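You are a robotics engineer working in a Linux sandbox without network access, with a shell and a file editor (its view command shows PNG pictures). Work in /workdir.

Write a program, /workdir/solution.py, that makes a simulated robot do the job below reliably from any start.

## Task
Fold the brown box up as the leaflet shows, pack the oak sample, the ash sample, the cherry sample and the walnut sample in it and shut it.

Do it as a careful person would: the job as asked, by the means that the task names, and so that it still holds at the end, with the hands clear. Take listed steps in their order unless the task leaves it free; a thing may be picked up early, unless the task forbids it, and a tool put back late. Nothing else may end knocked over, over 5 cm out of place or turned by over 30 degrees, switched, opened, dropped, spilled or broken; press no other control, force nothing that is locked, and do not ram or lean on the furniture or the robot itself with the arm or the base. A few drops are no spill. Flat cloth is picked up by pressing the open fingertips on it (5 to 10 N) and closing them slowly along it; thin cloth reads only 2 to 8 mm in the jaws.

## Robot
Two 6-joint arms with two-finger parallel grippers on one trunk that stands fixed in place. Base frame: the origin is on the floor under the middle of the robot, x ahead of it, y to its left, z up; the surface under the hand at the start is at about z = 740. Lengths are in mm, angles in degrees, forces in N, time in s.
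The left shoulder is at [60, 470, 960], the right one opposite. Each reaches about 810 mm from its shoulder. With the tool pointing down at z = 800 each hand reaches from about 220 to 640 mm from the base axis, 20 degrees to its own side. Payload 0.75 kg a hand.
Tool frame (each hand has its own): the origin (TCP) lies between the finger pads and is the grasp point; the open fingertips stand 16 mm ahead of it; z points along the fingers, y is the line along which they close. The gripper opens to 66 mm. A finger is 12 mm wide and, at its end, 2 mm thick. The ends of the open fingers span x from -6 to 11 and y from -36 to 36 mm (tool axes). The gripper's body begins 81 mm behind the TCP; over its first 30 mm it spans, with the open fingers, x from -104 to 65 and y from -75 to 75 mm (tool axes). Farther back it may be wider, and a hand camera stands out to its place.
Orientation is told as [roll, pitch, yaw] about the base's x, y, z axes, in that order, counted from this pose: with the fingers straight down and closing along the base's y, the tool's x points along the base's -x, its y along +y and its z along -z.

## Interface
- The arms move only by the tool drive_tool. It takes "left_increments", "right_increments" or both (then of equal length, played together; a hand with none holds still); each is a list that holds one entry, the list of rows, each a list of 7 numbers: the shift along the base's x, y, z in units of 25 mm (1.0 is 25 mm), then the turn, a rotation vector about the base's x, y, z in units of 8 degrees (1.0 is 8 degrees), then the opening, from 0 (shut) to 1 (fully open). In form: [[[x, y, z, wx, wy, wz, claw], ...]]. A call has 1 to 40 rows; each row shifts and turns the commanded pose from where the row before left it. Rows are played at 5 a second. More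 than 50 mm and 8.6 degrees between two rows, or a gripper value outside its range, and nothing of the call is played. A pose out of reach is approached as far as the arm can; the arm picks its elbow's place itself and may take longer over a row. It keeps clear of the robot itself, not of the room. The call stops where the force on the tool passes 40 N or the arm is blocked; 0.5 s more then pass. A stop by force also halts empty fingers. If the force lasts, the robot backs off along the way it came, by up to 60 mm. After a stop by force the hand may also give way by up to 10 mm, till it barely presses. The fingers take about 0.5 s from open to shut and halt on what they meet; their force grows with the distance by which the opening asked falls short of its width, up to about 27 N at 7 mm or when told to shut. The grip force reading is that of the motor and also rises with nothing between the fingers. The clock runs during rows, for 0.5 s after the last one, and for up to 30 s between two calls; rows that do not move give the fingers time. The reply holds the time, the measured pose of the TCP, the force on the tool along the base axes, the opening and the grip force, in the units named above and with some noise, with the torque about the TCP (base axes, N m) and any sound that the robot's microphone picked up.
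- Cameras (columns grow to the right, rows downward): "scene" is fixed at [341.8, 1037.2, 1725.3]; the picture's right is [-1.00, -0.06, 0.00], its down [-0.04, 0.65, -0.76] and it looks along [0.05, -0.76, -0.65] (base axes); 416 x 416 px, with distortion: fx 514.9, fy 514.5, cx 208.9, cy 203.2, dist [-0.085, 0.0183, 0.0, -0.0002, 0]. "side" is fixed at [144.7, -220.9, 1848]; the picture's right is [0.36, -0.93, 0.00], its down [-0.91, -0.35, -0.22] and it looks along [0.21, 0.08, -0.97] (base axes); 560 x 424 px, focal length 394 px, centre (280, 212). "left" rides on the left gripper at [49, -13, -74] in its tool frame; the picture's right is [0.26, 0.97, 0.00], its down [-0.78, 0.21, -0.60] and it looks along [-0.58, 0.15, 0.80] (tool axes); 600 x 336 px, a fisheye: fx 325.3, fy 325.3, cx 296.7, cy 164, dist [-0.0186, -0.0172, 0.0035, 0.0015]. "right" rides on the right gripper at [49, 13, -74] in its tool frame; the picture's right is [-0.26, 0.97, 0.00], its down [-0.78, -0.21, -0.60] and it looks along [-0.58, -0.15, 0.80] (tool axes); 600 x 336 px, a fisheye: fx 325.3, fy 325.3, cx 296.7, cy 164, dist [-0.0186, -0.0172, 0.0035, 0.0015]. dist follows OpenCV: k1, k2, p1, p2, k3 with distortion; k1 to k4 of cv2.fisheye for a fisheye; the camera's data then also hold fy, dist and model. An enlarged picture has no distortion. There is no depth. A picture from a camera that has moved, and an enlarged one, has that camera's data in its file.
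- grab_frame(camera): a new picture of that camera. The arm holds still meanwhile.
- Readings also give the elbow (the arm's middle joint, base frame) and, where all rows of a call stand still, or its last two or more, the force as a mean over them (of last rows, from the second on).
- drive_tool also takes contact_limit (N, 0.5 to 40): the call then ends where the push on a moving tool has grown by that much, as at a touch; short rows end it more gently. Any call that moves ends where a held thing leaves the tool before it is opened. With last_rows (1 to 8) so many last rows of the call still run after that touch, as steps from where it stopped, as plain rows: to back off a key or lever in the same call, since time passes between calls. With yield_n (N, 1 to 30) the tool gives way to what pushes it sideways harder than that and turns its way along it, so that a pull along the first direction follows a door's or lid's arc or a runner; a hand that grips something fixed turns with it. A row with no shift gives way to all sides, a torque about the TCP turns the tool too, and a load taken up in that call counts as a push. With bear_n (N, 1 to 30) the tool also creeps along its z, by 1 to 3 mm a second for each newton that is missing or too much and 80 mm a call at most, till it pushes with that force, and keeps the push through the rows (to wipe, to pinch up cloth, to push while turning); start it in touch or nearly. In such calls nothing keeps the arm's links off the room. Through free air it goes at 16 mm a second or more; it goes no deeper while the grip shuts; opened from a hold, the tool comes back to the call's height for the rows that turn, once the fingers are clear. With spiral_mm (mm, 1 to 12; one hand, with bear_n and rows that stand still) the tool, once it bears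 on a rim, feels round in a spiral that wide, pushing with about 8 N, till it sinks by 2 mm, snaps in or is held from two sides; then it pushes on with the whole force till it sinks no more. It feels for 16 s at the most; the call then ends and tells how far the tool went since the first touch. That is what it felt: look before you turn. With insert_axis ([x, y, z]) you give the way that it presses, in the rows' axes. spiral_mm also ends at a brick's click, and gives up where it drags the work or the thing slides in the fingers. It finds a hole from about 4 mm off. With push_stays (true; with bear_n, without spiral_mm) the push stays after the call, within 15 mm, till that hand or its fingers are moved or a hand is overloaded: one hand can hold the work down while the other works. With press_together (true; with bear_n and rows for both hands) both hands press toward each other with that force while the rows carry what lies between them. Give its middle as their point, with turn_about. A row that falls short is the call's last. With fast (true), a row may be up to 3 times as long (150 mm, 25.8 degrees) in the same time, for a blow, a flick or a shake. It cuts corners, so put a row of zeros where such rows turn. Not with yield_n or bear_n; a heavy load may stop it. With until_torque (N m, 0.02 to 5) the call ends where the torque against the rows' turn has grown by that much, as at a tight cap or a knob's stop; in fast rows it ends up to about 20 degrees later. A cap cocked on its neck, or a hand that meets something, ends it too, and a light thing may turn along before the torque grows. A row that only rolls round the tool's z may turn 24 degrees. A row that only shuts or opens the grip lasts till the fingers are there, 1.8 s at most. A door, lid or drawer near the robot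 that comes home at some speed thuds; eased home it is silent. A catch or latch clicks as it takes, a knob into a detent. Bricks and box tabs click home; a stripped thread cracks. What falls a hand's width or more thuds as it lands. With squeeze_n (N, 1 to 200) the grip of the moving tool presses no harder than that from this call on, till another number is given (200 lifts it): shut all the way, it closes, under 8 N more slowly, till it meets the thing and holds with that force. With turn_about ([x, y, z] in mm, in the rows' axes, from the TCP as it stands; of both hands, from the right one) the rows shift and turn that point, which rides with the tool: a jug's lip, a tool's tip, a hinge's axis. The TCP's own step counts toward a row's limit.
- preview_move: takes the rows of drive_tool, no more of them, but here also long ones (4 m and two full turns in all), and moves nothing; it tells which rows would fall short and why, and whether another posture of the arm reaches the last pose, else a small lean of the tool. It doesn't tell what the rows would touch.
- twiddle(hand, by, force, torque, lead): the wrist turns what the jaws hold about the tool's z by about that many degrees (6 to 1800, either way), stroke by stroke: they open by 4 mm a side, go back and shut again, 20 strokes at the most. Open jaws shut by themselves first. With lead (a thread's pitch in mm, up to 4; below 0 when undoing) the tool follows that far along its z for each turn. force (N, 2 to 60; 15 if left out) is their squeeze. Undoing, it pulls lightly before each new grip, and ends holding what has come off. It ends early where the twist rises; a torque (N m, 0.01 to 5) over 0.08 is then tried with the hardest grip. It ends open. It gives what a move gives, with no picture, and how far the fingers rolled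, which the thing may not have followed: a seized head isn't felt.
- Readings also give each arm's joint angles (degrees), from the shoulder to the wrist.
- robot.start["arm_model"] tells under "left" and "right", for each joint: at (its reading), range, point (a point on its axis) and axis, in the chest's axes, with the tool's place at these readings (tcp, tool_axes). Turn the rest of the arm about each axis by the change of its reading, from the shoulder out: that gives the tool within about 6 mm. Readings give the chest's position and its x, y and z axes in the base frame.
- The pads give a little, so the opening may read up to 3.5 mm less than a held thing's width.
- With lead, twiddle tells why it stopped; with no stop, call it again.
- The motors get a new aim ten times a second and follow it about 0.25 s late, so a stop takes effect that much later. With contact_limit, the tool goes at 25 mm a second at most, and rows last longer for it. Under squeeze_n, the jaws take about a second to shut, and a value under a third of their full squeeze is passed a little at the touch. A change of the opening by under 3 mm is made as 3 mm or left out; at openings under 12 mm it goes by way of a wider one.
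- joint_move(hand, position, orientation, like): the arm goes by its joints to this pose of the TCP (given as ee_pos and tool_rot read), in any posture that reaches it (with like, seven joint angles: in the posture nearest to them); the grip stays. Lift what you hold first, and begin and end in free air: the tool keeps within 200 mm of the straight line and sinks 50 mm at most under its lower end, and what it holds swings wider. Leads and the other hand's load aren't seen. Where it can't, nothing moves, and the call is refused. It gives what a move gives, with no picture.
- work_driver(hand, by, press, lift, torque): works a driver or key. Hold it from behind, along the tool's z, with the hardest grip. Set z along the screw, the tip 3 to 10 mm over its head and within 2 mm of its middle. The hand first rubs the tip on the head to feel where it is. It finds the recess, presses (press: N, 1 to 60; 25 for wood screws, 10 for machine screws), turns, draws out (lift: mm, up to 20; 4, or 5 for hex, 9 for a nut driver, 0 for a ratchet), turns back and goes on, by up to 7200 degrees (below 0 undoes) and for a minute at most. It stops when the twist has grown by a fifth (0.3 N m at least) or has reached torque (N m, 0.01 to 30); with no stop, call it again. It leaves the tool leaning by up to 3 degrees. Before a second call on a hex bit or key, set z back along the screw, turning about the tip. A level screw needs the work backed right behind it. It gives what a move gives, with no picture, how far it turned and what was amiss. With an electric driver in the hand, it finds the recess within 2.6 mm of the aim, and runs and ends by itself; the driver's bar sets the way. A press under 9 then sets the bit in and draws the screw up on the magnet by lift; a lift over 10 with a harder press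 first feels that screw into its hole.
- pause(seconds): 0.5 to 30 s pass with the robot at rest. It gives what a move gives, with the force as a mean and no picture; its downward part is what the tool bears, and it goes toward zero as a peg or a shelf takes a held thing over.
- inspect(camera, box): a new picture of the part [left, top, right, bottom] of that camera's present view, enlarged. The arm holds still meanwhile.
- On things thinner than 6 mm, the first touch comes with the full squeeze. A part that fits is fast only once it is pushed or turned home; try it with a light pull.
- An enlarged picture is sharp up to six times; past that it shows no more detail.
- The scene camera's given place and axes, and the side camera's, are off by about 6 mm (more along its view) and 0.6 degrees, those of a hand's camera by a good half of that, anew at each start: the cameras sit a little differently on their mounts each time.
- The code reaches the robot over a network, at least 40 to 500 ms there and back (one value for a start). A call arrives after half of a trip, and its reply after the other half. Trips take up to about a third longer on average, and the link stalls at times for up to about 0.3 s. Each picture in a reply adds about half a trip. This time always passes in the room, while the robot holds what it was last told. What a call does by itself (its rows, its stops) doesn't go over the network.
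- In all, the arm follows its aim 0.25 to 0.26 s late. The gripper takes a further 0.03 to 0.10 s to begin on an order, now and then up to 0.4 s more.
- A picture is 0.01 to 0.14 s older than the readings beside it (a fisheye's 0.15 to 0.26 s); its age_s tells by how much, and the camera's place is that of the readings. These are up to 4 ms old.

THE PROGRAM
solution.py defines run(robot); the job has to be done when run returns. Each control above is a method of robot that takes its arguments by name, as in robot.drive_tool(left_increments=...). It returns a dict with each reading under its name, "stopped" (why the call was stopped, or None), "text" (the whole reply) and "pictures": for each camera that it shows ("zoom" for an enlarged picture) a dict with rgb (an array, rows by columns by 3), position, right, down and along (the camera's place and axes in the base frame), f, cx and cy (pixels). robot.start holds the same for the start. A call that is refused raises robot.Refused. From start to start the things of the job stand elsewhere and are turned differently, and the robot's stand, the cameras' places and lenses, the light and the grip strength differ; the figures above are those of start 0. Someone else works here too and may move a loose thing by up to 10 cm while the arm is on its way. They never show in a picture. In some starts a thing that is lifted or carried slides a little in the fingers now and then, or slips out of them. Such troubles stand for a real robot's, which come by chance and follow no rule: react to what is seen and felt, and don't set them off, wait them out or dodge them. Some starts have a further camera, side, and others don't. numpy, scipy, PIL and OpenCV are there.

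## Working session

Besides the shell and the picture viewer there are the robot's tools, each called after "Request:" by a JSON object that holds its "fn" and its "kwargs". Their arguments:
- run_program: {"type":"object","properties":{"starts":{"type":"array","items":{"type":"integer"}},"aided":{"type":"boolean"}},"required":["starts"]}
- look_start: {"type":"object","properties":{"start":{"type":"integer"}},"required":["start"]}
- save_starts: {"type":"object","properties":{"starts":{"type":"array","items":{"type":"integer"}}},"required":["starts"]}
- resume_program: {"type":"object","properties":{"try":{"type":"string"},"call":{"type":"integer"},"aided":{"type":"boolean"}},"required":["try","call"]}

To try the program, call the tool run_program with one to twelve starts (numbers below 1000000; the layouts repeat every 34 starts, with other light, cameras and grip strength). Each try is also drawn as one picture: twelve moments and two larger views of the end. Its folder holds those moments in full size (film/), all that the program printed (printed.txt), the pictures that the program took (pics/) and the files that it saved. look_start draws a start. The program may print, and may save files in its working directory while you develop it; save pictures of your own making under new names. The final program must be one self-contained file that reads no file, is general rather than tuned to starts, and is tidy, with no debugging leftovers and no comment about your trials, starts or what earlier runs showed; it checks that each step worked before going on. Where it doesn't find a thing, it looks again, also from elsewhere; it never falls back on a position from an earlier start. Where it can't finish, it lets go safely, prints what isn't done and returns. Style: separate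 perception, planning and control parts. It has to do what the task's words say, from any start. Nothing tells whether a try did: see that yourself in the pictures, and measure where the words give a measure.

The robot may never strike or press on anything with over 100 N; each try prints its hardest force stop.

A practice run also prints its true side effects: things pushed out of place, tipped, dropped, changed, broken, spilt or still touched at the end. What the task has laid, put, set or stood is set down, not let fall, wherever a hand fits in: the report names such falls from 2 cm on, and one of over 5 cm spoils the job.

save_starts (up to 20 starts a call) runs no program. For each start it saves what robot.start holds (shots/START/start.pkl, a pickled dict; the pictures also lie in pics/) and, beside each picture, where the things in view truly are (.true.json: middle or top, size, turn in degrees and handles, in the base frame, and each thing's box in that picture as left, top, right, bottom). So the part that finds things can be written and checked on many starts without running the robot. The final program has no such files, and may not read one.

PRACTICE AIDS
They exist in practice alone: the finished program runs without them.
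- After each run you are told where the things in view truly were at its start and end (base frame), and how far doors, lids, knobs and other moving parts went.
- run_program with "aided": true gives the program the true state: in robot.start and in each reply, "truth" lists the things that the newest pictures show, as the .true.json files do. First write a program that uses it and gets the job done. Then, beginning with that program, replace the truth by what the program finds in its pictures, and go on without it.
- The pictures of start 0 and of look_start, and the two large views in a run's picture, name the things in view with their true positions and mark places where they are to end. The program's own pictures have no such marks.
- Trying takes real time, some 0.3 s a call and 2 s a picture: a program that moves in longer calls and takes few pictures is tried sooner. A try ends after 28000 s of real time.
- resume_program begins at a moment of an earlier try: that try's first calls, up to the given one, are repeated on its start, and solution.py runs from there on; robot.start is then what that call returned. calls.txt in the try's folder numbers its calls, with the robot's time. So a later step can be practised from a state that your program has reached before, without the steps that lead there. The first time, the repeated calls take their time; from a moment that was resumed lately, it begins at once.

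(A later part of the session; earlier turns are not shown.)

```bash
cd /workdir; ls; wc -l src/*.py; cat src/00_head.py src/10_geometry.py
```

```text
dry.sh
exp
exp_bak_1400
last.sh
log.sh
pics
runs
shots
show.sh
show2.sh
solution.py
src
src_bak_1400
src_bak_1530
src_bak_1600
start0
sum.sh
   14 src/00_head.py
  182 src/10_geometry.py
  287 src/20_vision.py
   91 src/30_samples.py
  385 src/40_planning.py
  191 src/50_control.py
  491 src/60_job.py
 1641 total
"""Fold a roll-end mailer box from its flat blank, pack four wood samples in it and shut it.

Lengths are in mm, angles in degrees. The parts are: geometry, perception, planning, control and the job.
"""
import math
import re
from contextlib import suppress
from functools import partial

import cv2
import numpy as np
from scipy.optimize import least_squares, linear_sum_assignment
from scipy.spatial.transform import Rotation


# ======================================================================================
# Geometry
# ======================================================================================

TABLE_Z = 740.0
X, Y, Z = np.eye(3)


def vec(*values):
    return np.array(values, float)


def unit(v):
    v = np.asarray(v, float)
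    return v / np.linalg.norm(v)


def turn(axis, degrees):
    """Rotation matrix about an axis."""
    x, y, z = unit(axis)
    k = np.array([[0, -z, y], [z, 0, -x], [-y, x, 0]])
    a = math.radians(degrees)
    return np.eye(3) + math.sin(a) * k + (1 - math.cos(a)) * k @ k


def turn_by(rotvec):
    return Rotation.from_rotvec(rotvec, degrees=True).as_matrix()


def turn_between(start, end):
    """Rotation vector that takes one orientation to another."""
    return Rotation.from_matrix(end @ start.T).as_rotvec(degrees=True)


def wrap(degrees):
    return (degrees + 180.0) % 360.0 - 180.0


class Pose:
    """A rigid placement: position p and axes R."""

    def __init__(self, p=(0, 0, 0), R=np.eye(3)):
        self.p = np.array(p, float)
        self.R = np.array(R, float)

    def __matmul__(self, other):
        if isinstance(other, Pose):
            return Pose(self.p + self.R @ other.p, self.R @ other.R)
        return np.asarray(other, float) @ self.R.T + self.p

    def inverse(self):
        return Pose(-self.R.T @ self.p, self.R.T)

    def shifted(self, by):
        return Pose(self.p + by, self.R)

    @property
    def yaw(self):
        return math.degrees(math.atan2(-self.R[0, 1], self.R[1, 1]))


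def nudged(pose, by):
    """The pose shifted by the first three numbers and turned about its own origin by the last three."""
    return Pose(pose.p + by[:3], turn_by(by[3:]) @ pose.R)


def on_table(x, y, yaw):
    return Pose((x, y, TABLE_Z), turn(Z, yaw))


def box_frame(x, y, yaw):
    """Under the middle of the box's floor: y toward the lid, z up, x away from the robot.

    With the lid on the right the frame is a mirrored one, so that one plan serves both ways round.
    """
    R = turn(Z, yaw)
    return Pose((x, y, TABLE_Z), R * vec(math.copysign(1, R[0, 0]), 1, 1))


CARD = 3.0
FLOOR_X, FLOOR_Y, WALL, LID = 86.5, 91.6, 50.0, 173.0
TAG = {1: "+", -1: "-"}
SAMPLE = vec(66, 46, 20)
SAMPLE_CORNERS = SAMPLE * np.array([(x, y, z) for z in (0, 1) for x, y in ((.5, .5), (-.5, .5), (-.5, -.5), (.5, -.5))])


def _whole(half):
    return half + [(-x, y) for x, y in reversed(half)]


def _panels():
    """name: (parent, point on the crease, crease's axis, outline on the flat blank)"""
    panels = {
        "floor": (None, (0, 0), X, _whole([(86.5, -91.6), (86.5, 91.6)])),
        "front": ("floor", (0, -91.6), -X, _whole([(88.5, -142.0), (88.5, -97.0), (86.5, -91.6)])),
        "top": ("front", (0, -141.6), -X, _whole([(84.3, -148.5), (84.8, -141.6)])),
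        "inner": ("top", (0, -148.5), -X, _whole([(29, -196.6), (33, -199.6), (62, -199.6), (66, -196.6),
                                                   (80.5, -196.6), (84.2, -148.5)])),
        "back": ("floor", (0, 91.6), X, _whole([(86.8, 91.6), (86.8, 141.6)])),
        "lid": ("back", (0, 141.6), X, _whole([(83, 141.6), (83, 314.6)])),
        "flap": ("lid", (0, 314.6), X, _whole([(77.5, 314.6), (65.4, 356.2)])),
    }
    for s, tag in TAG.items():
        def flip(points):
            return [(s * x, y) for x, y in points][::s]
        panels["side" + tag] = ("floor", (s * 86.5, 0), -s * Y,
                                flip([(86.5, -88.2), (137, -88.2), (137, 88.2), (86.5, 88.2)]))
        panels["front ear" + tag] = ("side" + tag, (s * 112, -88.2), -X,
                                     flip([(90.3, -148), (124.5, -148), (135.1, -128.5), (135.1, -88.2), (90.3, -88.2)]))
        panels["back ear" + tag] = ("side" + tag, (s * 112, 88.2), X,
                                    flip([(90.2, 88.2), (135, 88.2), (135, 125), (125, 145), (90.2, 145)]))
        panels["wing" + tag] = ("lid", (s * 82, 228), -s * Y,
                                flip([(82, 147.5), (90.8, 149.7), (97.5, 154), (107.5, 164.5), (116.4, 178),
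                                      (124.2, 193.6), (124.2, 291.2), (82, 308.6)]))
    return panels


PANELS = _panels()


def panel_poses(angles):
    """For each panel, the pose that takes its place on the flat blank to its place at these crease angles."""
    poses = {}
    for name, (parent, point, axis, _) in PANELS.items():
        if parent is None:
            poses[name] = Pose()
            continue
        R = turn(axis, angles.get(name, 0.0))
        crease = vec(*point, CARD / 2)
        poses[name] = poses[parent] @ Pose(crease - R @ crease, R)
    return poses


# The arms: waist, shoulder, elbow, forearm roll, wrist pitch, wrist roll.
SHOULDER = {"left": vec(60, 470, 960), "right": vec(60, -470, 960)}
SENSE = {"left": -1.0, "right": 1.0}
UPPER_ARM, FOREARM, HAND = vec(60, 0, 300), 300.0, 200.0
JOINT_RANGE = np.array([[-175, 175], [-104, 70], [2, 178], [-175, 175], [-105, 126], [-175, 175]], float)
WRIST_TO_TOOL = np.array([[0, 0, 1], [0, 1, 0], [-1, 0, 0.0]])
TOOL_DOWN = np.diag([-1.0, 1.0, -1.0])
OPENING, TIP = 66.0, 16.5


def arm_chain(hand, q):
    """Tool pose, joint axes and points on them at joint angles q."""
    s = SENSE[hand]
    waist = turn(Z, s * q[0])
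    elbow = SHOULDER[hand] + waist @ turn(Y, q[1]) @ UPPER_ARM
    forearm = waist @ turn(Y, q[1] + q[2] - 90)
    wrist = elbow + forearm[:, 0] * FOREARM
    rolled = forearm @ turn(X, s * q[3])
    R = rolled @ turn(Y, q[4]) @ turn(X, s * q[5]) @ WRIST_TO_TOOL
    axes = np.array([s * Z, waist[:, 1], waist[:, 1], s * forearm[:, 0], rolled[:, 1], s * R[:, 2]])
    points = np.array([SHOULDER[hand], SHOULDER[hand], elbow, wrist, wrist, wrist])
    return Pose(wrist + R[:, 2] * HAND, R), axes, points


def arm_joints(hand, tool):
    """Joint angles (elbow up, wrist bent down) for a tool pose, or None if it is out of reach."""
    s = SENSE[hand]
    w = tool.p - HAND * tool.R[:, 2] - SHOULDER[hand]
    upper, d = np.linalg.norm(UPPER_ARM), np.linalg.norm(w)
    if not 60 < d < upper + FOREARM - 0.5:
        return None
    azimuth, rise = math.degrees(math.atan2(w[1], w[0])), math.asin(w[2] / d)
    a = math.acos((upper ** 2 + d * d - FOREARM ** 2) / (2 * upper * d))
    b = math.acos((FOREARM ** 2 + d * d - upper ** 2) / (2 * FOREARM * d))
    shoulder = 90 - math.degrees(rise + a + math.atan2(UPPER_ARM[0], UPPER_ARM[2]))
    pitch = math.degrees(b - rise)
    m = (turn(Z, azimuth) @ turn(Y, pitch)).T @ tool.R @ WRIST_TO_TOOL.T
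    bend = math.degrees(math.acos(min(1.0, max(-1.0, m[0, 0]))))
    roll, spin = math.degrees(math.atan2(m[1, 0], -m[2, 0])), math.degrees(math.atan2(m[0, 1], m[0, 2]))
    return vec(s * azimuth, shoulder, pitch + 90 - shoulder, s * roll, bend, s * spin)


def tool_axes(along, closing):
    """Tool orientation with the fingers along one direction, closing as nearly as can be along another."""
    z = unit(along)
    y = unit(closing - z * np.dot(closing, z))
    return np.column_stack([np.cross(y, z), y, z])
```

```bash
cd /workdir; cat src/20_vision.py
```

```text
# ======================================================================================
# Perception
# ======================================================================================

class View:
    """A picture with its camera: pose has the picture's right, down and viewing direction as axes.

    The layer card is 1 where card shows, -1 where the table does, and 0 elsewhere.
    """

    def __init__(self, picture, name, joints=None):
        self.name, self.joints = name, joints
        self.rgb = np.asarray(picture["rgb"])
        axes = np.column_stack([picture["right"], picture["down"], picture["along"]]).astype(float)
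        u, _, vt = np.linalg.svd(axes)
        self.pose = Pose(picture["position"], u @ vt)
        self.focal = vec(picture["f"], picture.get("fy", picture["f"]))
        self.centre = vec(picture["cx"], picture["cy"])
        self.dist = picture.get("dist")
        self.fisheye = picture.get("model") == "fisheye"
        self.size = vec(self.rgb.shape[1], self.rgb.shape[0])
        self.colour = cv2.GaussianBlur(self.rgb.astype(np.float32), (0, 0), 0.7)
        self.card = card_like(self.colour).astype(np.float32) - table_like(self.colour)

    def project(self, points, pose=None):
        """Pixels of base-frame points; points outside the lens's field come out far off the picture."""
        pose = pose or self.pose
        c = (np.asarray(points, float) - pose.p) @ pose.R
        if self.fisheye:
            r = np.maximum(np.hypot(c[..., 0], c[..., 1]), 1e-9)
            t = np.arctan2(r, c[..., 2])
            valid = t < 1.3
            bent = t * (1 + sum(k * t ** (2 * i + 2) for i, k in enumerate(self.dist)))
            n = c[..., :2] * (bent / r)[..., None]
        else:
            n = c[..., :2] / np.maximum(c[..., 2:], 1e-6)
            r2 = np.minimum((n * n).sum(-1), 4.0)
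            valid = (c[..., 2] > 1) & (r2 < 1.2)
            if self.dist is not None:
                k1, k2, p1, p2, k3 = self.dist
                x, y = n[..., 0], n[..., 1]
                g = 1 + r2 * (k1 + r2 * (k2 + r2 * k3))
                n = np.stack([x * g + 2 * p1 * x * y + p2 * (r2 + 2 * x * x),
                              y * g + p1 * (r2 + 2 * y * y) + 2 * p2 * x * y], -1)
        return np.where(valid[..., None], n * self.focal + self.centre, -1e4)

    def contains(self, pixels, margin=1.0):
        return ((pixels >= margin) & (pixels <= self.size - margin)).all(-1)

    def sample(self, pixels, layer=None):
        """The colours, or another layer's values, at pixels (rows x columns x 2); zero outside the picture."""
        p = (pixels - 0.5).astype(np.float32)
        return cv2.remap(self.colour if layer is None else layer, p[..., 0], p[..., 1], cv2.INTER_LINEAR)


def blueness(colour):
    """About 0.4 on the blue table, 0 on grey or black things and -0.25 on card, in light and shade alike."""
    return (colour[..., 2] - colour[..., 0]) / (colour[..., 2] + colour[..., 0] + 25.0)


def table_like(colour):
    return (blueness(colour) > np.interp(colour[..., 2], (180, 250), (0.13, 0.06))) & (colour[..., 2] > 40)


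def card_like(colour):
    return (blueness(colour) < -0.07) & (colour[..., 0] > 50)


def wood_like(colour):
    """True for card, too, and for the white labels."""
    return ~table_like(colour) & (colour[..., 0] > np.where(blueness(colour) < -0.1, 28, 110))


def table_grid(step, low=(100, -760), high=(900, 760), z=TABLE_Z):
    xs, ys = np.meshgrid(np.arange(low[0], high[0], step), np.arange(low[1], high[1], step), indexing="ij")
    return np.stack([xs, ys, np.full(xs.shape, float(z))], -1)


def find_blank(views, step=5.0):
    """Rough pose of the flat blank: its shape is matched to a top view made of all pictures."""
    grid = table_grid(step, (-300, -1000), (1100, 1000), TABLE_Z + CARD)
    card = sum(view.sample(view.project(grid), view.card) for view in views)
    half = int(400 / step)
    best = (-np.inf, None)
    for yaw in range(0, 360, 3):
        shape = np.zeros((2 * half + 1, 2 * half + 1), np.uint8)
        for _, _, _, outline in PANELS.values():
            points = np.array(outline) @ turn(Z, yaw)[:2, :2].T / step + half
            cv2.fillPoly(shape, [np.round(points[:, ::-1] * 16).astype(np.int32)], 1, shift=4)
        rim = (cv2.dilate(shape, np.ones((9, 9))) - shape).astype(np.float32)
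        score = cv2.matchTemplate(card, shape.astype(np.float32) - rim, cv2.TM_CCORR)
        _, top, _, (column, row) = cv2.minMaxLoc(score)
        if top > best[0]:
            best = (top, box_frame(*grid[row + half, column + half, :2], yaw))
    return best[1]


def _rim(outline, spacing=4.0):
    """Points round a panel on both its faces, and the way that its edge runs at each."""
    points, runs = [], []
    for a, b in zip(outline, np.roll(outline, -1, 0)):
        count = max(1, int(np.linalg.norm(b - a) / spacing))
        points += [a + (b - a) * i / count for i in range(count)]
        runs += [unit(b - a) * (i > 0) for i in range(count)]
    points, runs = np.array(points), np.column_stack([runs, np.zeros(len(runs))])
    return np.array([np.column_stack([points, np.full(len(points), z)]) for z in (0, CARD)]), np.array([runs, runs])


RIMS = {name: _rim(np.array(panel[3], float)) for name, panel in PANELS.items()}


def silhouette(view, camera, angles, scale=1):
    """Mask of the box in a picture; the camera's pose is given in the box's frame."""
    mask = np.zeros((view.size[::-1] * scale).astype(int), np.uint8)
    poses = panel_poses(angles)
    for name in PANELS:
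        pixels = view.project(poses[name] @ RIMS[name][0], camera)
        pixels = pixels[:, (pixels[..., 0] > -1e3).all(0)]
        if pixels.shape[1] > 2:
            pixels = np.round((np.clip(pixels, -3e3, 3e3) * scale - 0.5) * 8).astype(np.int32)
            for face in (pixels[0], pixels[1], (pixels[0] + pixels[1]) // 2):
                cv2.fillPoly(mask, [np.ascontiguousarray(face)], 1, shift=3)
    return mask


def edge_offsets(view, pixels, normals, reach, inside=card_like):
    """How far along its normal each pixel is from a step from a thing to the table, and where there is a clear one."""
    steps = np.arange(-reach - 4, reach + 4.01, 0.5)
    colour = view.sample(pixels[:, None] + steps[None, :, None] * normals[:, None])
    contrast = colour[..., 2] - colour[..., 0]
    inner, outer = slice(0, -12), slice(12, None)
    fits = inside(colour)[:, inner] & table_like(colour)[:, outer]
    rise = np.where(fits, contrast[:, 8:-4] - contrast[:, 4:-8], -1.0)
    rise = rise * np.exp(-0.5 * (steps[6:-6] / (1.2 * reach)) ** 2)
    index = rise.argmax(1)
    rows = np.arange(len(pixels))
    window = contrast[rows[:, None], index[:, None] + np.arange(13)]
    slope = np.maximum(np.diff(window, axis=1), 0) ** 2 + 1e-6
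    offset = steps[index] + 0.25 + 0.5 * (slope @ np.arange(12)) / slope.sum(1)
    return offset, (rise[rows, index] > 4) & view.contains(pixels + offset[:, None] * normals, 4)


def outline_points(view, camera, angles):
    """Points of the box that lie on its outline in a picture, with pixels and outward normals."""
    poses = panel_poses(angles)
    points = np.vstack([(poses[name] @ RIMS[name][0]).reshape(-1, 3) for name in PANELS])
    runs = np.vstack([RIMS[name][1].reshape(-1, 3) @ poses[name].R.T for name in PANELS])
    pixels = view.project(points, camera)
    along = view.project(points + runs, camera) - pixels
    length = np.linalg.norm(along, axis=1)
    keep = view.contains(pixels, 8) & (length > 0.05) & (length < 20)
    points, pixels = points[keep], pixels[keep]
    across = along[keep][:, ::-1] * vec(1, -1) / length[keep, None]
    mask = silhouette(view, camera, angles, 3)

    def covered(distance):
        columns, rows = ((pixels + distance * across) * 3).astype(int).T
        return mask[rows, columns] > 0

    ahead = ~covered(0.6) & ~covered(4) & covered(-4)
    behind = ~covered(-0.6) & ~covered(-4) & covered(4)
    across[behind] *= -1
    return points[ahead | behind], pixels[ahead | behind], across[ahead | behind]


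def softened(residuals, scale):
    """Residuals whose squares add up to a loss that grows only slowly for outliers."""
    return np.sign(residuals) * np.sqrt(np.log1p((residuals / scale) ** 2))


class Survey:
    """A Kalman filter over the joints' reading errors, the cameras' mounting errors and the box's place."""

    SLOTS = {"left": slice(0, 12), "right": slice(12, 24), "scene": slice(24, 30), "side": slice(30, 36)}
    BOX = slice(36, 39)
    PICTURE_NOISE = np.diag(vec(0.6, 0.6, 0.6, 0.12, 0.12, 0.12) ** 2)

    def __init__(self):
        self.angles = {}
        self.forget()

    def forget(self):
        arm = [0.8, 0.8, 0.8, 2.0, 2.0, 2.0] + [2.5] * 3 + [0.35] * 3
        fixed = [7.0] * 3 + [0.7] * 3
        self.state = np.zeros(39)
        self.spread = np.diag(np.square(arm * 2 + fixed * 2 + [0.0] * 3))

    @property
    def box(self):
        return box_frame(*self.state[self.BOX])

    def offsets(self, hand):
        return self.state[self.SLOTS[hand]][:6]

    def unsettle(self, mm, degrees, box=None):
        """The box may have moved by about so much, from where it was or from a new guess."""
        if box is not None:
            self.state[self.BOX] = (*box.p[:2], box.yaw)
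        self.spread[self.BOX, self.BOX] += np.diag(vec(mm, mm, degrees) ** 2)

    def camera(self, view, state=None):
        """Where the camera truly was."""
        errors = (self.state if state is None else state)[self.SLOTS[view.name]]
        if view.joints is None:
            return nudged(view.pose, errors)
        mount = arm_chain(view.name, view.joints)[0].inverse() @ view.pose
        return arm_chain(view.name, view.joints + errors[:6])[0] @ nudged(mount, errors[6:])

    def camera_in_box(self, view, state=None):
        state = self.state if state is None else state
        return box_frame(*state[self.BOX]).inverse() @ self.camera(view, state)

    def absorb(self, view):
        """Fits the box's outline to a picture and learns from it. Tells whether it fitted."""
        guess = self.camera_in_box(view)
        moved = [self.camera_in_box(view, self.state + 0.01 * e) for e in np.eye(len(self.state))]
        slope = np.array([np.r_[m.p - guess.p, turn_between(guess.R, m.R)] for m in moved]).T / 0.01
        expected = slope @ self.spread @ slope.T + self.PICTURE_NOISE
        root = np.linalg.cholesky(expected)
        x = np.zeros(6)
        for reach in (36, 24, 16, 10, 6, 4, 3):
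            points, pixels, normals = outline_points(view, nudged(guess, root @ x), self.angles)
            if len(points) < 25:
                return False
            offset, clear = edge_offsets(view, pixels, normals, reach)
            if clear.sum() < 25:
                return False
            points, normals, found = points[clear], normals[clear], (pixels + offset[:, None] * normals)[clear]

            def misfit(x):
                gaps = ((view.project(points, nudged(guess, root @ x)) - found) * normals).sum(1)
                return np.r_[0.5 * softened(gaps, max(0.7, reach / 5)), x]

            fit = least_squares(misfit, x, max_nfev=20)
            x = fit.x
        self.quality = (clear.sum(), len(clear), np.median(np.abs(fit.fun[:-6])) * 1.4, np.linalg.norm(x))
        if np.median(np.abs(fit.fun[:-6])) > 0.4 or np.linalg.norm(x) > 7:
            return False
        gain = self.spread @ slope.T @ np.linalg.inv(expected)
        self.state = self.state + gain @ root @ x
        self.spread = self.spread - gain @ (expected - root @ np.linalg.inv(fit.jac.T @ fit.jac) @ root.T) @ gain.T
        return True

    def missing(self, view):
        """The share of the box, as far as a picture should show it, in whose place there is table."""
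        mask = cv2.erode(silhouette(view, self.camera_in_box(view), self.angles), np.ones((5, 5)))
        seen = view.card[mask > 0]
        return (seen < 0).sum() / (np.abs(seen).sum() + 300)

    def seek(self, views):
        """The pose near the last one in which the box, folded as it is, covers the most card and the least table."""
        poses = panel_poses(self.angles)
        points = np.vstack([poses[name] @ (0.8 * rim[1, ::6] + 0.2 * rim[1].mean(0)) for name, (rim, _) in RIMS.items()])
        shifts = table_grid(10, (-120, -120), (121, 121), 0).reshape(-1, 1, 3)
        frames = [box_frame(*self.box.p[:2], self.box.yaw + spin) for spin in range(-32, 33, 4)]
        scores = np.array([sum(view.sample(view.project(frame @ points + shifts, self.camera(view)), view.card).sum(1)
                               for view in views) for frame in frames])
        frame, shift = np.unravel_index(scores.argmax(), scores.shape)
        return frames[frame].shifted(shifts[shift, 0])

    def fitting(self, views, shapes):
        """Those of these sets of crease angles with which the box's outline fits the pictures."""
        scores = np.array([sum(view.card[silhouette(view, self.camera_in_box(view), {**self.angles, **shape}) > 0].sum()
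                               for view in views) for shape in shapes])
        return [shape for shape, score in zip(shapes, scores) if score > scores.max() - 100]

    def crease_angle(self, view, name, top=112):
        """The highest angle of a crease that fits the box's outline in a picture."""
        return self.fitting([view], [{name: angle} for angle in range(0, top + 1, 4)])[-1][name]

    def ear_angle(self, view, name):
        """An ear is seen against card: this is the angle at which its rim lies on the strongest edges."""
        camera, points, runs = self.camera_in_box(view), RIMS[name][0].mean(0), RIMS[name][1][0]
        free = (np.abs(points[:, 1]) > FLOOR_Y + 15) & runs.any(1)

        def strength(angle):
            pose = panel_poses({**self.angles, name: angle})[name]
            pixels = view.project(pose @ points[free], camera)
            along = view.project(pose @ (points + runs)[free], camera) - pixels
            across = along[:, ::-1] * vec(1, -1) / (np.linalg.norm(along, axis=1, keepdims=True) + 1e-6)
            colour = view.sample(pixels[:, None] + np.arange(-6, 7, 3)[:, None] * across[:, None])
            steps = np.abs(np.diff(np.log(colour + 10), axis=1)).max(2).sum(1)
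            lit = colour.max(2).min(1) > 22
            return np.minimum(steps[lit], 0.8).sum() / (lit.sum() + 6)

        return max(range(-30, 124, 3), key=strength)
```

```bash
cd /workdir; cat src/30_samples.py src/40_planning.py
```

```text
class Chart:
    """A top view of the table made of several pictures: where it is bare, and where wood lies on it."""

    STEP, CORNER = 4.0, vec(100, -760)
    GROUND = table_grid(STEP, CORNER)

    def __init__(self, views, survey):
        self.bare = np.zeros(self.GROUND.shape[:2], bool)
        wood, table = np.zeros((2, *self.bare.shape), np.float32)
        self.colour = np.zeros(self.GROUND.shape, np.float32)
        for view in views:
            camera = survey.camera(view)
            self.bare |= table_like(view.sample(view.project(self.GROUND, camera)))
            points = self.GROUND + 0.7 * SAMPLE[2] * Z
            pixels = view.project(points, camera)
            colour = view.sample(pixels)
            box = silhouette(view, survey.camera_in_box(view), survey.angles)
            hidden = cv2.remap(cv2.dilate(box, np.ones((5, 5))), *np.float32(pixels.transpose(2, 0, 1)), cv2.INTER_NEAREST)
            steep = camera.p[2] - points[..., 2] > 0.4 * np.linalg.norm(camera.p - points, axis=2)
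            woody = wood_like(colour) & steep & (hidden == 0)
            wood += woody
            table += table_like(colour) & steep
            self.colour += colour * woody[..., None]
        self.colour /= np.maximum(wood, 1)[..., None]
        self.woody = (wood - table) / (wood + table + 0.1)

    def cells(self, points):
        """Row and column of base-frame points."""
        cells = np.round((np.asarray(points)[..., :2] - self.CORNER) / self.STEP).astype(int)
        return tuple(np.moveaxis(np.clip(cells, 0, np.array(self.bare.shape) - 1), -1, 0))

    def covered(self, outlines):
        """Mask of the cells under these convex outlines."""
        mask = np.zeros(self.bare.shape, np.uint8)
        for outline in outlines:
            cv2.fillConvexPoly(mask, cv2.convexHull(np.column_stack(self.cells(outline)[::-1]).astype(np.int32)), 1)
        return mask > 0

    def room(self, mask):
        """How far each cell is from the nearest one of a mask."""
        return cv2.distanceTransform((~mask).astype(np.uint8), cv2.DIST_L2, 5) * self.STEP

    def blocks(self, least=0.62):
        """Rough poses of sample-sized pieces of wood with table round them, the clearest first."""
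        offsets = np.stack(np.mgrid[-16:17, -16:17], -1) * self.STEP
        yaws, scores = range(0, 180, 10), []
        for yaw in yaws:
            beyond = (np.abs(offsets @ turn(Z, yaw)[:2, :2]) - SAMPLE[:2] / 2).max(-1)
            inside, around = beyond < -1, (beyond > 7) & (beyond < 19)
            scores.append(cv2.filter2D(self.woody, -1, (inside / inside.sum() - around / around.sum()) / 2))
        best, which = np.max(scores, 0), np.argmax(scores, 0)
        found = []
        while best.max() > least:
            cell = np.unravel_index(best.argmax(), best.shape)
            found.append(on_table(*self.GROUND[cell][:2], yaws[which[cell]]))
            best[np.linalg.norm(self.GROUND - self.GROUND[cell], axis=2) < SAMPLE[1]] = 0
        return found

    def named(self, poses):
        """Tells four samples apart: cherry and walnut are the red ones, walnut darker; oak is yellower than ash."""
        def tint(pose):
            return np.median(self.colour[self.cells(pose @ (SAMPLE_CORNERS * 0.7))], axis=0) + 1

        poses = sorted(poses, key=lambda pose: tint(pose)[0] / tint(pose)[1])
        oak, ash = sorted(poses[:2], key=lambda pose: tint(pose)[2] / tint(pose)[1])
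        walnut, cherry = sorted(poses[2:], key=lambda pose: tint(pose)[0])
        return {"oak": oak, "ash": ash, "cherry": cherry, "walnut": walnut}


def fit_sample(view, camera, guess):
    """The pose of a sample from its outline against the table, or None if that does not fit."""
    x = vec(*guess.p[:2], guess.yaw)
    shares = np.linspace(0.1, 0.9, 14)[:, None, None]
    for reach in (14, 8, 5, 3):
        corners = view.project(on_table(*x) @ SAMPLE_CORNERS, camera)
        starts = cv2.convexHull(np.float32(corners), returnPoints=False)[:, 0]
        ends = np.roll(starts, -1)
        points = (SAMPLE_CORNERS[starts] * (1 - shares) + SAMPLE_CORNERS[ends] * shares).reshape(-1, 3)
        normals = np.tile([unit(side[::-1] * (1, -1)) for side in corners[ends] - corners[starts]], (len(shares), 1))
        pixels = view.project(on_table(*x) @ points, camera)
        offset, clear = edge_offsets(view, pixels, normals, reach, lambda colour: ~table_like(colour))
        if clear.mean() < 0.45:
            return None

        def gaps(x):
            return (((view.project(on_table(*x) @ points, camera) - pixels) * normals).sum(1) - offset)[clear]

        x = least_squares(gaps, x, loss="cauchy", f_scale=reach / 3, max_nfev=20).x
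    return on_table(*x) if np.median(np.abs(gaps(x))) < 2 else None


# ======================================================================================
# Planning
# ======================================================================================

class Aim:
    """A tool pose with the opening, and a push (base axes, N) that a point of the tool is to exert."""

    def __init__(self, tool, opening, push=(0, 0, 0), at=(0, 0, TIP)):
        self.tool, self.opening = tool, float(opening)
        self.push, self.at = np.array(push, float), np.array(at, float)

    def copy(self, opening=None, push=None, shift=(0, 0, 0)):
        return Aim(self.tool.shifted(shift), self.opening if opening is None else opening,
                   self.push if push is None else push, self.at)

    def placed(self, frame):
        """The same aim in the base frame. In a mirrored frame the two fingers change places."""
        tool, swap = frame @ self.tool, vec(1, np.sign(np.linalg.det(frame.R)), 1)
        return Aim(Pose(tool.p, tool.R * swap), self.opening, frame.R @ self.push, self.at * swap)

    def toward(self, other, t):
        tool = nudged(self.tool, t * np.r_[other.tool.p - self.tool.p, turn_between(self.tool.R, other.tool.R)])
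        return Aim(tool, *(a + t * (b - a) for a, b in
                           ((self.opening, other.opening), (self.push, other.push), (self.at, other.at))))


def distance(a, b):
    """How far two tool poses are apart, with a degree counted as a millimetre and a half."""
    return math.hypot(np.linalg.norm(a.p - b.p), 1.5 * np.linalg.norm(turn_between(a.R, b.R)))


def straight(start, aims, speed=1.0):
    """One aim for each row, along straight pieces, with a gentle start and end."""
    aims = [start, *aims]
    lengths = [max(np.linalg.norm(b.tool.p - a.tool.p) / 12, np.linalg.norm(turn_between(a.tool.R, b.tool.R)) / 4,
                   abs(b.opening - a.opening) / 25, np.linalg.norm(b.push - a.push) / 7, 1e-3) / speed
               for a, b in zip(aims, aims[1:])]
    marks = np.r_[0, np.cumsum(lengths)]
    places = np.interp(eased(marks[-1]) * marks[-1], marks, np.arange(len(aims)))
    return [aims[i].toward(aims[i + 1], s - i) for s in places for i in [min(int(s), len(aims) - 2)]]


def eased(rows):
    """Shares of a way at the end of each row, for a way that takes so many rows at full speed."""
    steps = np.ones(math.ceil(rows) + (rows > 2))
    if rows > 2:
        steps[[0, -1]] = 0.5
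    return np.cumsum(steps) / steps.sum()


# Outermost points of the gripper with its cameras, in the tool's frame.
HULL = np.array([(x, s * y, z) for s in (1, -1) for x, y, z in
                 [(6, 36, 17), (-6, 36, 17), (20, 76, -72), (-20, 76, -72), (20, 76, -100), (-20, 76, -100),
                  (65, 28, -66), (65, 28, -88), (-60, 25, -115), (-113, 25, -115), (-113, 25, -158)]], float)


def clearance(box, angles, start, end, least):
    """How high the fingertips have to go between two points, to pass over the box."""
    poses = panel_poses(angles)
    points = box @ np.vstack([poses[name] @ RIMS[name][0][1] for name in PANELS])
    way = (end - start)[:2]
    shares = np.clip((points - start)[:, :2] @ way / (way @ way + 1), 0, 1)
    near = np.linalg.norm((points - start)[:, :2] - shares[:, None] * way, axis=1) < 110
    return max(least, points[near, 2].max(initial=0) - TABLE_Z + 30)


def within_reach(hand, tool, reach=592.0):
    """The pose drawn toward the shoulder, on its level, as far as the arm needs."""
    wrist = tool.p - HAND * tool.R[:, 2] - SHOULDER[hand]
    excess = np.linalg.norm(wrist[:2]) - math.sqrt(max(reach ** 2 - wrist[2] ** 2, 0.0))
    return tool.shifted(-max(excess, 0.0) * unit(wrist * vec(1, 1, 0)))


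def detour(hand, start, end, height):
    """A way through free air: up, across by the joints and down."""
    def raised(aim):
        tool = aim.tool.shifted(Z * max(0.0, TABLE_Z + height - (aim.tool @ HULL)[:, 2].min()))
        return Aim(within_reach(hand, tool), aim.opening, at=aim.at)

    first, last = raised(start), raised(end)
    q0, q1 = arm_joints(hand, first.tool), arm_joints(hand, last.tool)
    across = [raised(Aim(arm_chain(hand, q0 + t * (q1 - q0))[0], first.opening + t * (last.opening - first.opening)))
              for t in np.linspace(0, 1, 13)[1:]]
    return straight(start, [first, *across, end], speed=1.8)


def upright(camera_side):
    """Fingers straight down, with the hand's camera toward this side."""
    return np.column_stack([camera_side, np.cross(-Z, camera_side), -Z])


def leaning(R, toward, degrees):
    """The same hand with its upper end leant toward a level direction."""
    return turn(np.cross(Z, toward), degrees) @ R


def fingertip(point, R, opening=0.0, side=None, push=(0, 0, 0)):
    """The aim that puts the shut fingers' tip, or that of the open finger on this side, at a point."""
    at = vec(0, 0 if side is None else np.sign(R[:, 1] @ side) * opening / 2, TIP)
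    return Aim(Pose(point - R @ at, R), opening, push, at)


def facing(hand, point, lean=0.0, tilt=0.0, spin=0.0):
    """The arm's easiest orientation at a point, leant toward its shoulder, tilted aside and spun about the fingers."""
    back = unit((SHOULDER[hand] - point) * vec(1, 1, 0))
    return turn(back, SENSE[hand] * tilt) @ leaning(turn(Z, SENSE[hand] * spin) @ upright(back), back, lean)


def comfortable(hand, tool):
    """Whether the arm takes this pose, and one above it, with room to spare.

    That is, in its joints, toward its own stand, and toward the far side of the table, where the leaflet leans.
    """
    x, y, z = (tool @ HULL).T
    near = np.hypot(x - SHOULDER[hand][0], y - SHOULDER[hand][1]).min() < 90 or (x[z < 900] < 190).any()
    far = (x > np.where(np.abs(y) < 340, max(585, tool.p[0] + 25) + 0.3 * (z - TABLE_Z), np.inf))[2:].any()
    postures = [arm_joints(hand, tool.shifted(up * Z)) for up in (0, 100)]
    return not near and not far and all(
        q is not None and q[2] > 33 and q[4] > 14 and (np.abs(q - JOINT_RANGE.mean(1)) < np.ptp(JOINT_RANGE, axis=1) / 2 - 8).all()
        for q in postures)


def viewing(point, R, distance):
    """The aim from which the hand's camera sees a point between the open fingers, from this distance."""
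    return Aim(Pose(point - R @ (vec(49, 0, -74) + distance * vec(-0.5, 0, 0.865)), R), OPENING)


def standing_by(hand):
    point = vec(400, -420 * SENSE[hand], TABLE_Z + 130)
    return fingertip(point, facing(hand, point), OPENING)


def between(start, end, t):
    return box_frame(*(start.p + t * (end.p - start.p))[:2], start.yaw + t * wrap(end.yaw - start.yaw))


def working_place(box):
    """Where the blank is folded: square to the robot, within reach of both hands."""
    return box_frame(397, -66, 2) if box.R[1, 1] > 0 else box_frame(397, 66, 178)


def sliding_aims(hand, points, opening, press):
    """Aims that slide a thing along these points by pressing on it, or None if the arm cannot."""
    push = press * (0.35 * unit(points[-1] - points[0] + 1e-6 * X) - Z)

    def aim(point, lean):
        return fingertip(point, facing(hand, (points[0] + points[-1]) / 2, lean), opening, push=push)

    first, last = ([lean for lean in (0, 10, -10, 20, -20, 30, -30, 40, 45) if comfortable(hand, aim(point, lean).tool)]
                   for point in (points[0], points[-1]))
    leans = min(((a, b) for a in first for b in last if abs(a - b) <= 20), key=np.ptp, default=None)
    return leans and [aim(point, lean) for point, lean in zip(points, np.linspace(*leans, len(points)))]


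def dragging_aims(hand, frames, ys):
    """Aims that drag the blank through these frames, by the first spot at these ys that stays over the table."""
    for spot in (vec(x, y, CARD) for y in ys for x in (0, 60, -60, 100, -100)):
        points = [frame @ spot for frame in frames]
        aims = points[0][0] > 275 and sliding_aims(hand, points, 0, 8)
        if aims:
            return aims
    raise Trouble(f"the {hand} hand cannot reach the blank")


def work_zone(start, end):
    """What the blank sweeps on its way from one pose to another, and what the fingers need in front of it."""
    outlines = [np.insert(np.array(panel[3], float), 2, 0, axis=1) for panel in PANELS.values()]
    return ([between(start, end, t) @ outline for t in np.linspace(0, 1, 16) for outline in outlines]
            + [end @ [(-30, -230, 0), (30, -230, 0), (0, 0, 0)]])


GRIP_LEAN = 10.0


def gripping_aim(hand, sample, opening=OPENING):
    """The jaws across a sample, the hand leaning along it; None if the arm cannot take it where it lies."""
    along = sample.R[:, 0] * np.sign(sample.R[:, 0] @ (SHOULDER[hand] - sample.p))
    for side in (along, -along):
        aim = fingertip(sample.p + 8 * Z, leaning(upright(side), side, GRIP_LEAN), opening)
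        if comfortable(hand, aim.tool):
            return aim
    return None


def sample_view(hand, sample):
    """The aim from which to measure a sample: with the hand turned as for the grip, else as steep as the arm can."""
    middle, grip = sample.p + SAMPLE[2] / 2 * Z, gripping_aim(hand, sample)
    for R in ([grip.tool.R] if grip else []) + [facing(hand, middle, lean) for lean in (0, -15, -30, 10, 20, 30)]:
        for distance in (230, 290):
            aim = viewing(middle, R, distance)
            if comfortable(hand, aim.tool):
                return aim
    raise Trouble(f"the {hand} hand cannot look at {np.round(middle)}")


def parking_place(chart, hand, sample, taken):
    """The nearest place, away from the cells that are taken, where a sample is easy to get at."""
    ground = chart.GROUND
    reach = np.linalg.norm((ground - SHOULDER[hand])[..., :2], axis=2)
    room = np.minimum.reduce([chart.room(taken) - 75, reach - 360, 520 - reach, ground[..., 0] - 320, 520 - ground[..., 0]])
    cost = np.linalg.norm(ground - sample.p, axis=2) + 30 * np.maximum(-room, 0)
    for point in ground.reshape(-1, 3)[np.argsort(cost, axis=None)[:600:3]]:
        place = Pose(point, facing(hand, point) @ TOOL_DOWN)
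        if gripping_aim(hand, place):
            return place
    raise Trouble("there is no room on the table")


def slide_into_reach(chart, hand, sample, blocked):
    """Aims that slide a sample by the shortest free straight way to where it can be taken."""
    top = sample.p + SAMPLE[2] * Z
    outline = sample @ SAMPLE_CORNERS
    blocked = blocked & ~chart.covered([outline])
    for length in range(50, 300, 25):
        for way in (turn(Z, a) @ unit((SHOULDER[hand] - top) * vec(1, 1, 0)) for a in sorted(range(-180, 180, 15), key=abs)):
            if (all(gripping_aim(hand, sample.shifted(way * (length - short))) for short in (0, 30))
                    and not blocked[chart.covered([np.vstack([outline, outline + way * (length + 10)])])].any()):
                aims = sliding_aims(hand, [top + way * length * t for t in (0, *eased(length / 10))], 28, 8)
                if aims:
                    return aims
    raise Trouble("a sample lies out of reach")


def pressing(spot, toward, lean, lift=0.0, press=0.0):
    """Both fingertips on the card at a spot, the hand leaning out of the other's way."""
    R = leaning(upright(Y), toward, lean)
    at = vec(5.5 * toward[1], 0, TIP)
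    return Aim(Pose(spot + (CARD + lift) * Z - R @ at, R), 50.0, -press * Z, at)


def crease_moment(angle, length):
    """What it takes, in N mm, to fold a crease of this length to an angle."""
    return 0.8 * length * min(1.0, (angle + 5) / 20)


class Fold:
    """The aims, in the box's frame, that raise a flat panel and fold it over."""

    def __init__(self, name, crease, outward, width, length, R, inset=10.0, stiff_from=180.0):
        self.name, self.crease, self.outward, self.R = name, crease, outward, R
        self.width, self.length, self.inset, self.stiff_from = width, length, inset, stiff_from
        self.span = width + inset - 1

    def nip(self, roll, opening, lift=0.0, out=0.0, press=0.0, inward=0.0):
        """One finger presses inside the crease; the other takes the free edge and rises as the hand rolls."""
        R = leaning(self.R, -self.outward, roll)
        return fingertip(self.crease + (out - self.inset) * self.outward + (CARD + lift) * Z, R, opening,
                         -self.outward, -press * Z - inward * self.outward)

    def direction(self, angle):
        return self.outward * math.cos(math.radians(angle)) + Z * math.sin(math.radians(angle))

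    def foot(self, out, press=0.0, inward=0.0):
        """The outer fingertip on the table, so far beyond the free edge."""
        return fingertip(self.crease + (self.width + out) * self.outward + (press == 0) * 4 * Z, self.R, OPENING,
                         self.outward, -press * Z - inward * self.outward)

    def behind(self, angle, depth=10.0, gap=0.0, effort=1.0):
        """The outer finger lies behind the panel at this angle, its tip so deep below the free edge."""
        normal = self.direction(angle + 90)
        edge = self.crease + CARD / 2 * (Z - normal) + (self.width - 1.5 + gap) * self.direction(angle)
        moment = crease_moment(angle, self.length) * (1 + max(0.0, angle - self.stiff_from) / 4)
        push = effort * (normal * moment / (self.width - depth) - self.direction(angle) * np.interp(angle, (55, 85), (4, 0)))
        return fingertip(edge - depth * self.direction(max(angle, 83.5)), self.R, OPENING, self.outward, push)


def side_fold(side, y):
    """Far over, a side gets stiff, as its ears come to bear on the flat walls."""
    return Fold("side" + TAG[side], vec(side * FLOOR_X, y, 0), side * X, 50.5, 176, upright(Y), stiff_from=134)


def ear_aim(side, end, angle, effort=1.0):
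    """A fingertip low down behind the ear of this side (-1, 1) and end of the box, with the ear at this angle."""
    along, ahead = (turn(Z, side * end * a) @ (end * Y) for a in (angle, angle + 90))
    point = vec(side * 90, end * 88.2, 12 + 13 * max(0.0, -side * along[0])) + 47 * along - CARD / 2 * ahead
    lean = (22 if side > 0 else np.interp(angle, (0, 90), (0, 16))) * end * Y + 12 * side * X * (end * along[1])
    R = leaning(turn(Z, side * end * max(angle, 0) / 2) @ upright(end * Y), lean, np.linalg.norm(lean))
    return fingertip(point, R, 45.0, -ahead, effort * ahead * crease_moment(max(angle, 0), 70) / 47)


def rising(angle):
    """The direction of a panel in front of the box that has been raised to this angle."""
    return vec(0, -math.cos(math.radians(angle)), math.sin(math.radians(angle)))


def on_roll(raised, top, inner, place):
    """A point on the outside of the inner wall, so far from its crease, with the three front creases at these angles."""
    return (vec(0, -FLOOR_Y, CARD / 2) + WALL * rising(raised) + 6.9 * rising(raised + top)
            + place * rising(raised + top + inner) - CARD / 2 * rising(raised + top + inner + 90))


def on_wall(raised, height):
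    """A point on the outside of the front wall."""
    return vec(0, -FLOOR_Y, CARD / 2) + height * rising(raised) - CARD / 2 * rising(raised + 90)


def at_front(lean):
    """The jaws closing along the box, the hand leaning away from its front."""
    return leaning(upright(-X), -Y, lean)


def scooping_aim(raised, top, inner, push=0.0, gap=0.0):
    """The outer finger under the inner wall's edge."""
    direction = raised + top + inner
    tip = on_roll(raised, top, inner, 48 + gap) - 9 * rising(max(direction, 48.5))
    return fingertip(tip, at_front(35), OPENING, -Y, push * rising(direction + 90))


def leading_aim(raised, top, inner, opening, push=(0, 0), gap=0.0):
    """The back of the finger on the box's side leads the inner wall's edge up and over."""
    direction = raised + top + inner
    tip = on_roll(raised, top, inner, 48 + gap) - 16 * rising(max(direction, np.interp(direction, (50, 100), (104, 116))))
    return fingertip(tip - 2 * Y, at_front(np.interp(direction, (50, 100), (12, 0))), opening, Y, (0, *push))


def curling_aim(raised, top, inner, force, gap=0.0):
    """That finger's tip pushes the inner wall toward the front wall's foot, so that the top's outer crease gives."""
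    tip = on_roll(raised, top, inner, 33) - gap * rising(raised + top + inner + 90)
    return fingertip(tip, at_front(0), 50, Y, force * unit(on_wall(raised, 0) - tip))


def raising_aim(raised, push=2.5, gap=0.0):
    """The outer finger under the front wall, the other beyond the inner wall."""
    tip = on_wall(raised, WALL + 1) - 10 * rising(max(raised, 54.5)) - gap * Y
    return fingertip(tip, at_front(42), OPENING, -Y, push * rising(raised + 90))


def folding_aim(top, inner, press, gap=0.0, place=39.0):
    """One fingertip on the upright front wall, the other on the inner wall, so far from its crease."""
    tip = on_roll(90, top, inner, place) - gap * rising(180 + top + inner)
    other = on_wall(90, min(38.0, tip[2] - 3.5))
    span = tip - other
    return fingertip(other, at_front(math.degrees(math.atan2(span[2], span[1]))), np.linalg.norm(span), -Y, -press * Z)


def pinching_aim(height, opening, lean, press=0.0):
    """The jaws on the foot of the front wall and of the inner wall."""
    return fingertip(vec(0, max(opening, 10) / 2 - 93.1, height), at_front(lean), opening, push=-press * Z)


def opening_out(angle):
    """The direction of a panel behind the box that has been raised to this angle."""
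    return vec(0, math.cos(math.radians(angle)), math.sin(math.radians(angle)))


def on_lid(back, lid, place, flap=0.0, down=0.0):
    """A point in the lid so far from its hinge, or from there down the flap, with the creases at these angles."""
    return (vec(0, FLOOR_Y, CARD / 2) + WALL * opening_out(back) + place * opening_out(back + lid)
            + down * opening_out(back + lid + flap))


def lifting_aim(back, opening, gap=0.0):
    """The jaws on the folded flap, with the back wall at this angle."""
    lid = min(back / 2, 9.0)
    along = 64 + 0.6 * (back + lid)
    tip = on_lid(back, lid, LID, along - back - lid, 17 + gap)
    return fingertip(tip, leaning(upright(-X), Y, 90 - along), opening, push=min(back / 10, 1.5) * opening_out(back + lid))


def swinging_aim(angle, flip=1):
    """Both fingertips behind the lid, with the back wall's and the lid's creases together at this angle."""
    back = min(angle, max(0.9 * angle, angle - 10), 90)
    behind = opening_out(angle - 90)
    tip = on_lid(back, angle - back, np.interp(angle, (62, 95, 150), (150, 105, 70))) + CARD / 2 * behind
    R, at = leaning(upright(flip * Y), Y, np.interp(angle, (100, 150), (45, 51))), vec(-5.5 * flip, 0, TIP)
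    return Aim(Pose(tip - R @ at, R), OPENING, -behind * np.interp(angle, (10, 30, 95, 150), (0, 0.8, 1.2, 1.7)), at)


def tucking_aim(ajar, flap, down=28.0, gap=0.0):
    """One fingertip on the lid, which is ajar by this angle, the other so far down the flap, folded to its angle."""
    opening, lid = 52.0, 90 - ajar
    outside = opening_out(lid + flap)
    tip = on_lid(90, lid, LID, flap, down) + CARD / 2 * outside
    drop = (on_lid(90, lid, LID) - tip) @ opening_out(lid) + CARD / 2
    R = leaning(upright(-X), -Y, math.degrees(math.asin(drop / opening)) - ajar)
    push = -opening_out(lid) - outside * np.interp(flap, (45, 90), (0, 125)) / max(down, 24)
    return fingertip(tip + gap * Z, R, opening, -Y, push * (gap == 0))


def backstop_aim(y, height, press=0.0):
    """Both fingertips behind the back wall."""
    R, at = leaning(upright(-Y), Y, 15), vec(5.5, 0, TIP)
    return Aim(Pose(vec(0, y, height) - R @ at, R), OPENING, -press * Z, at)
```

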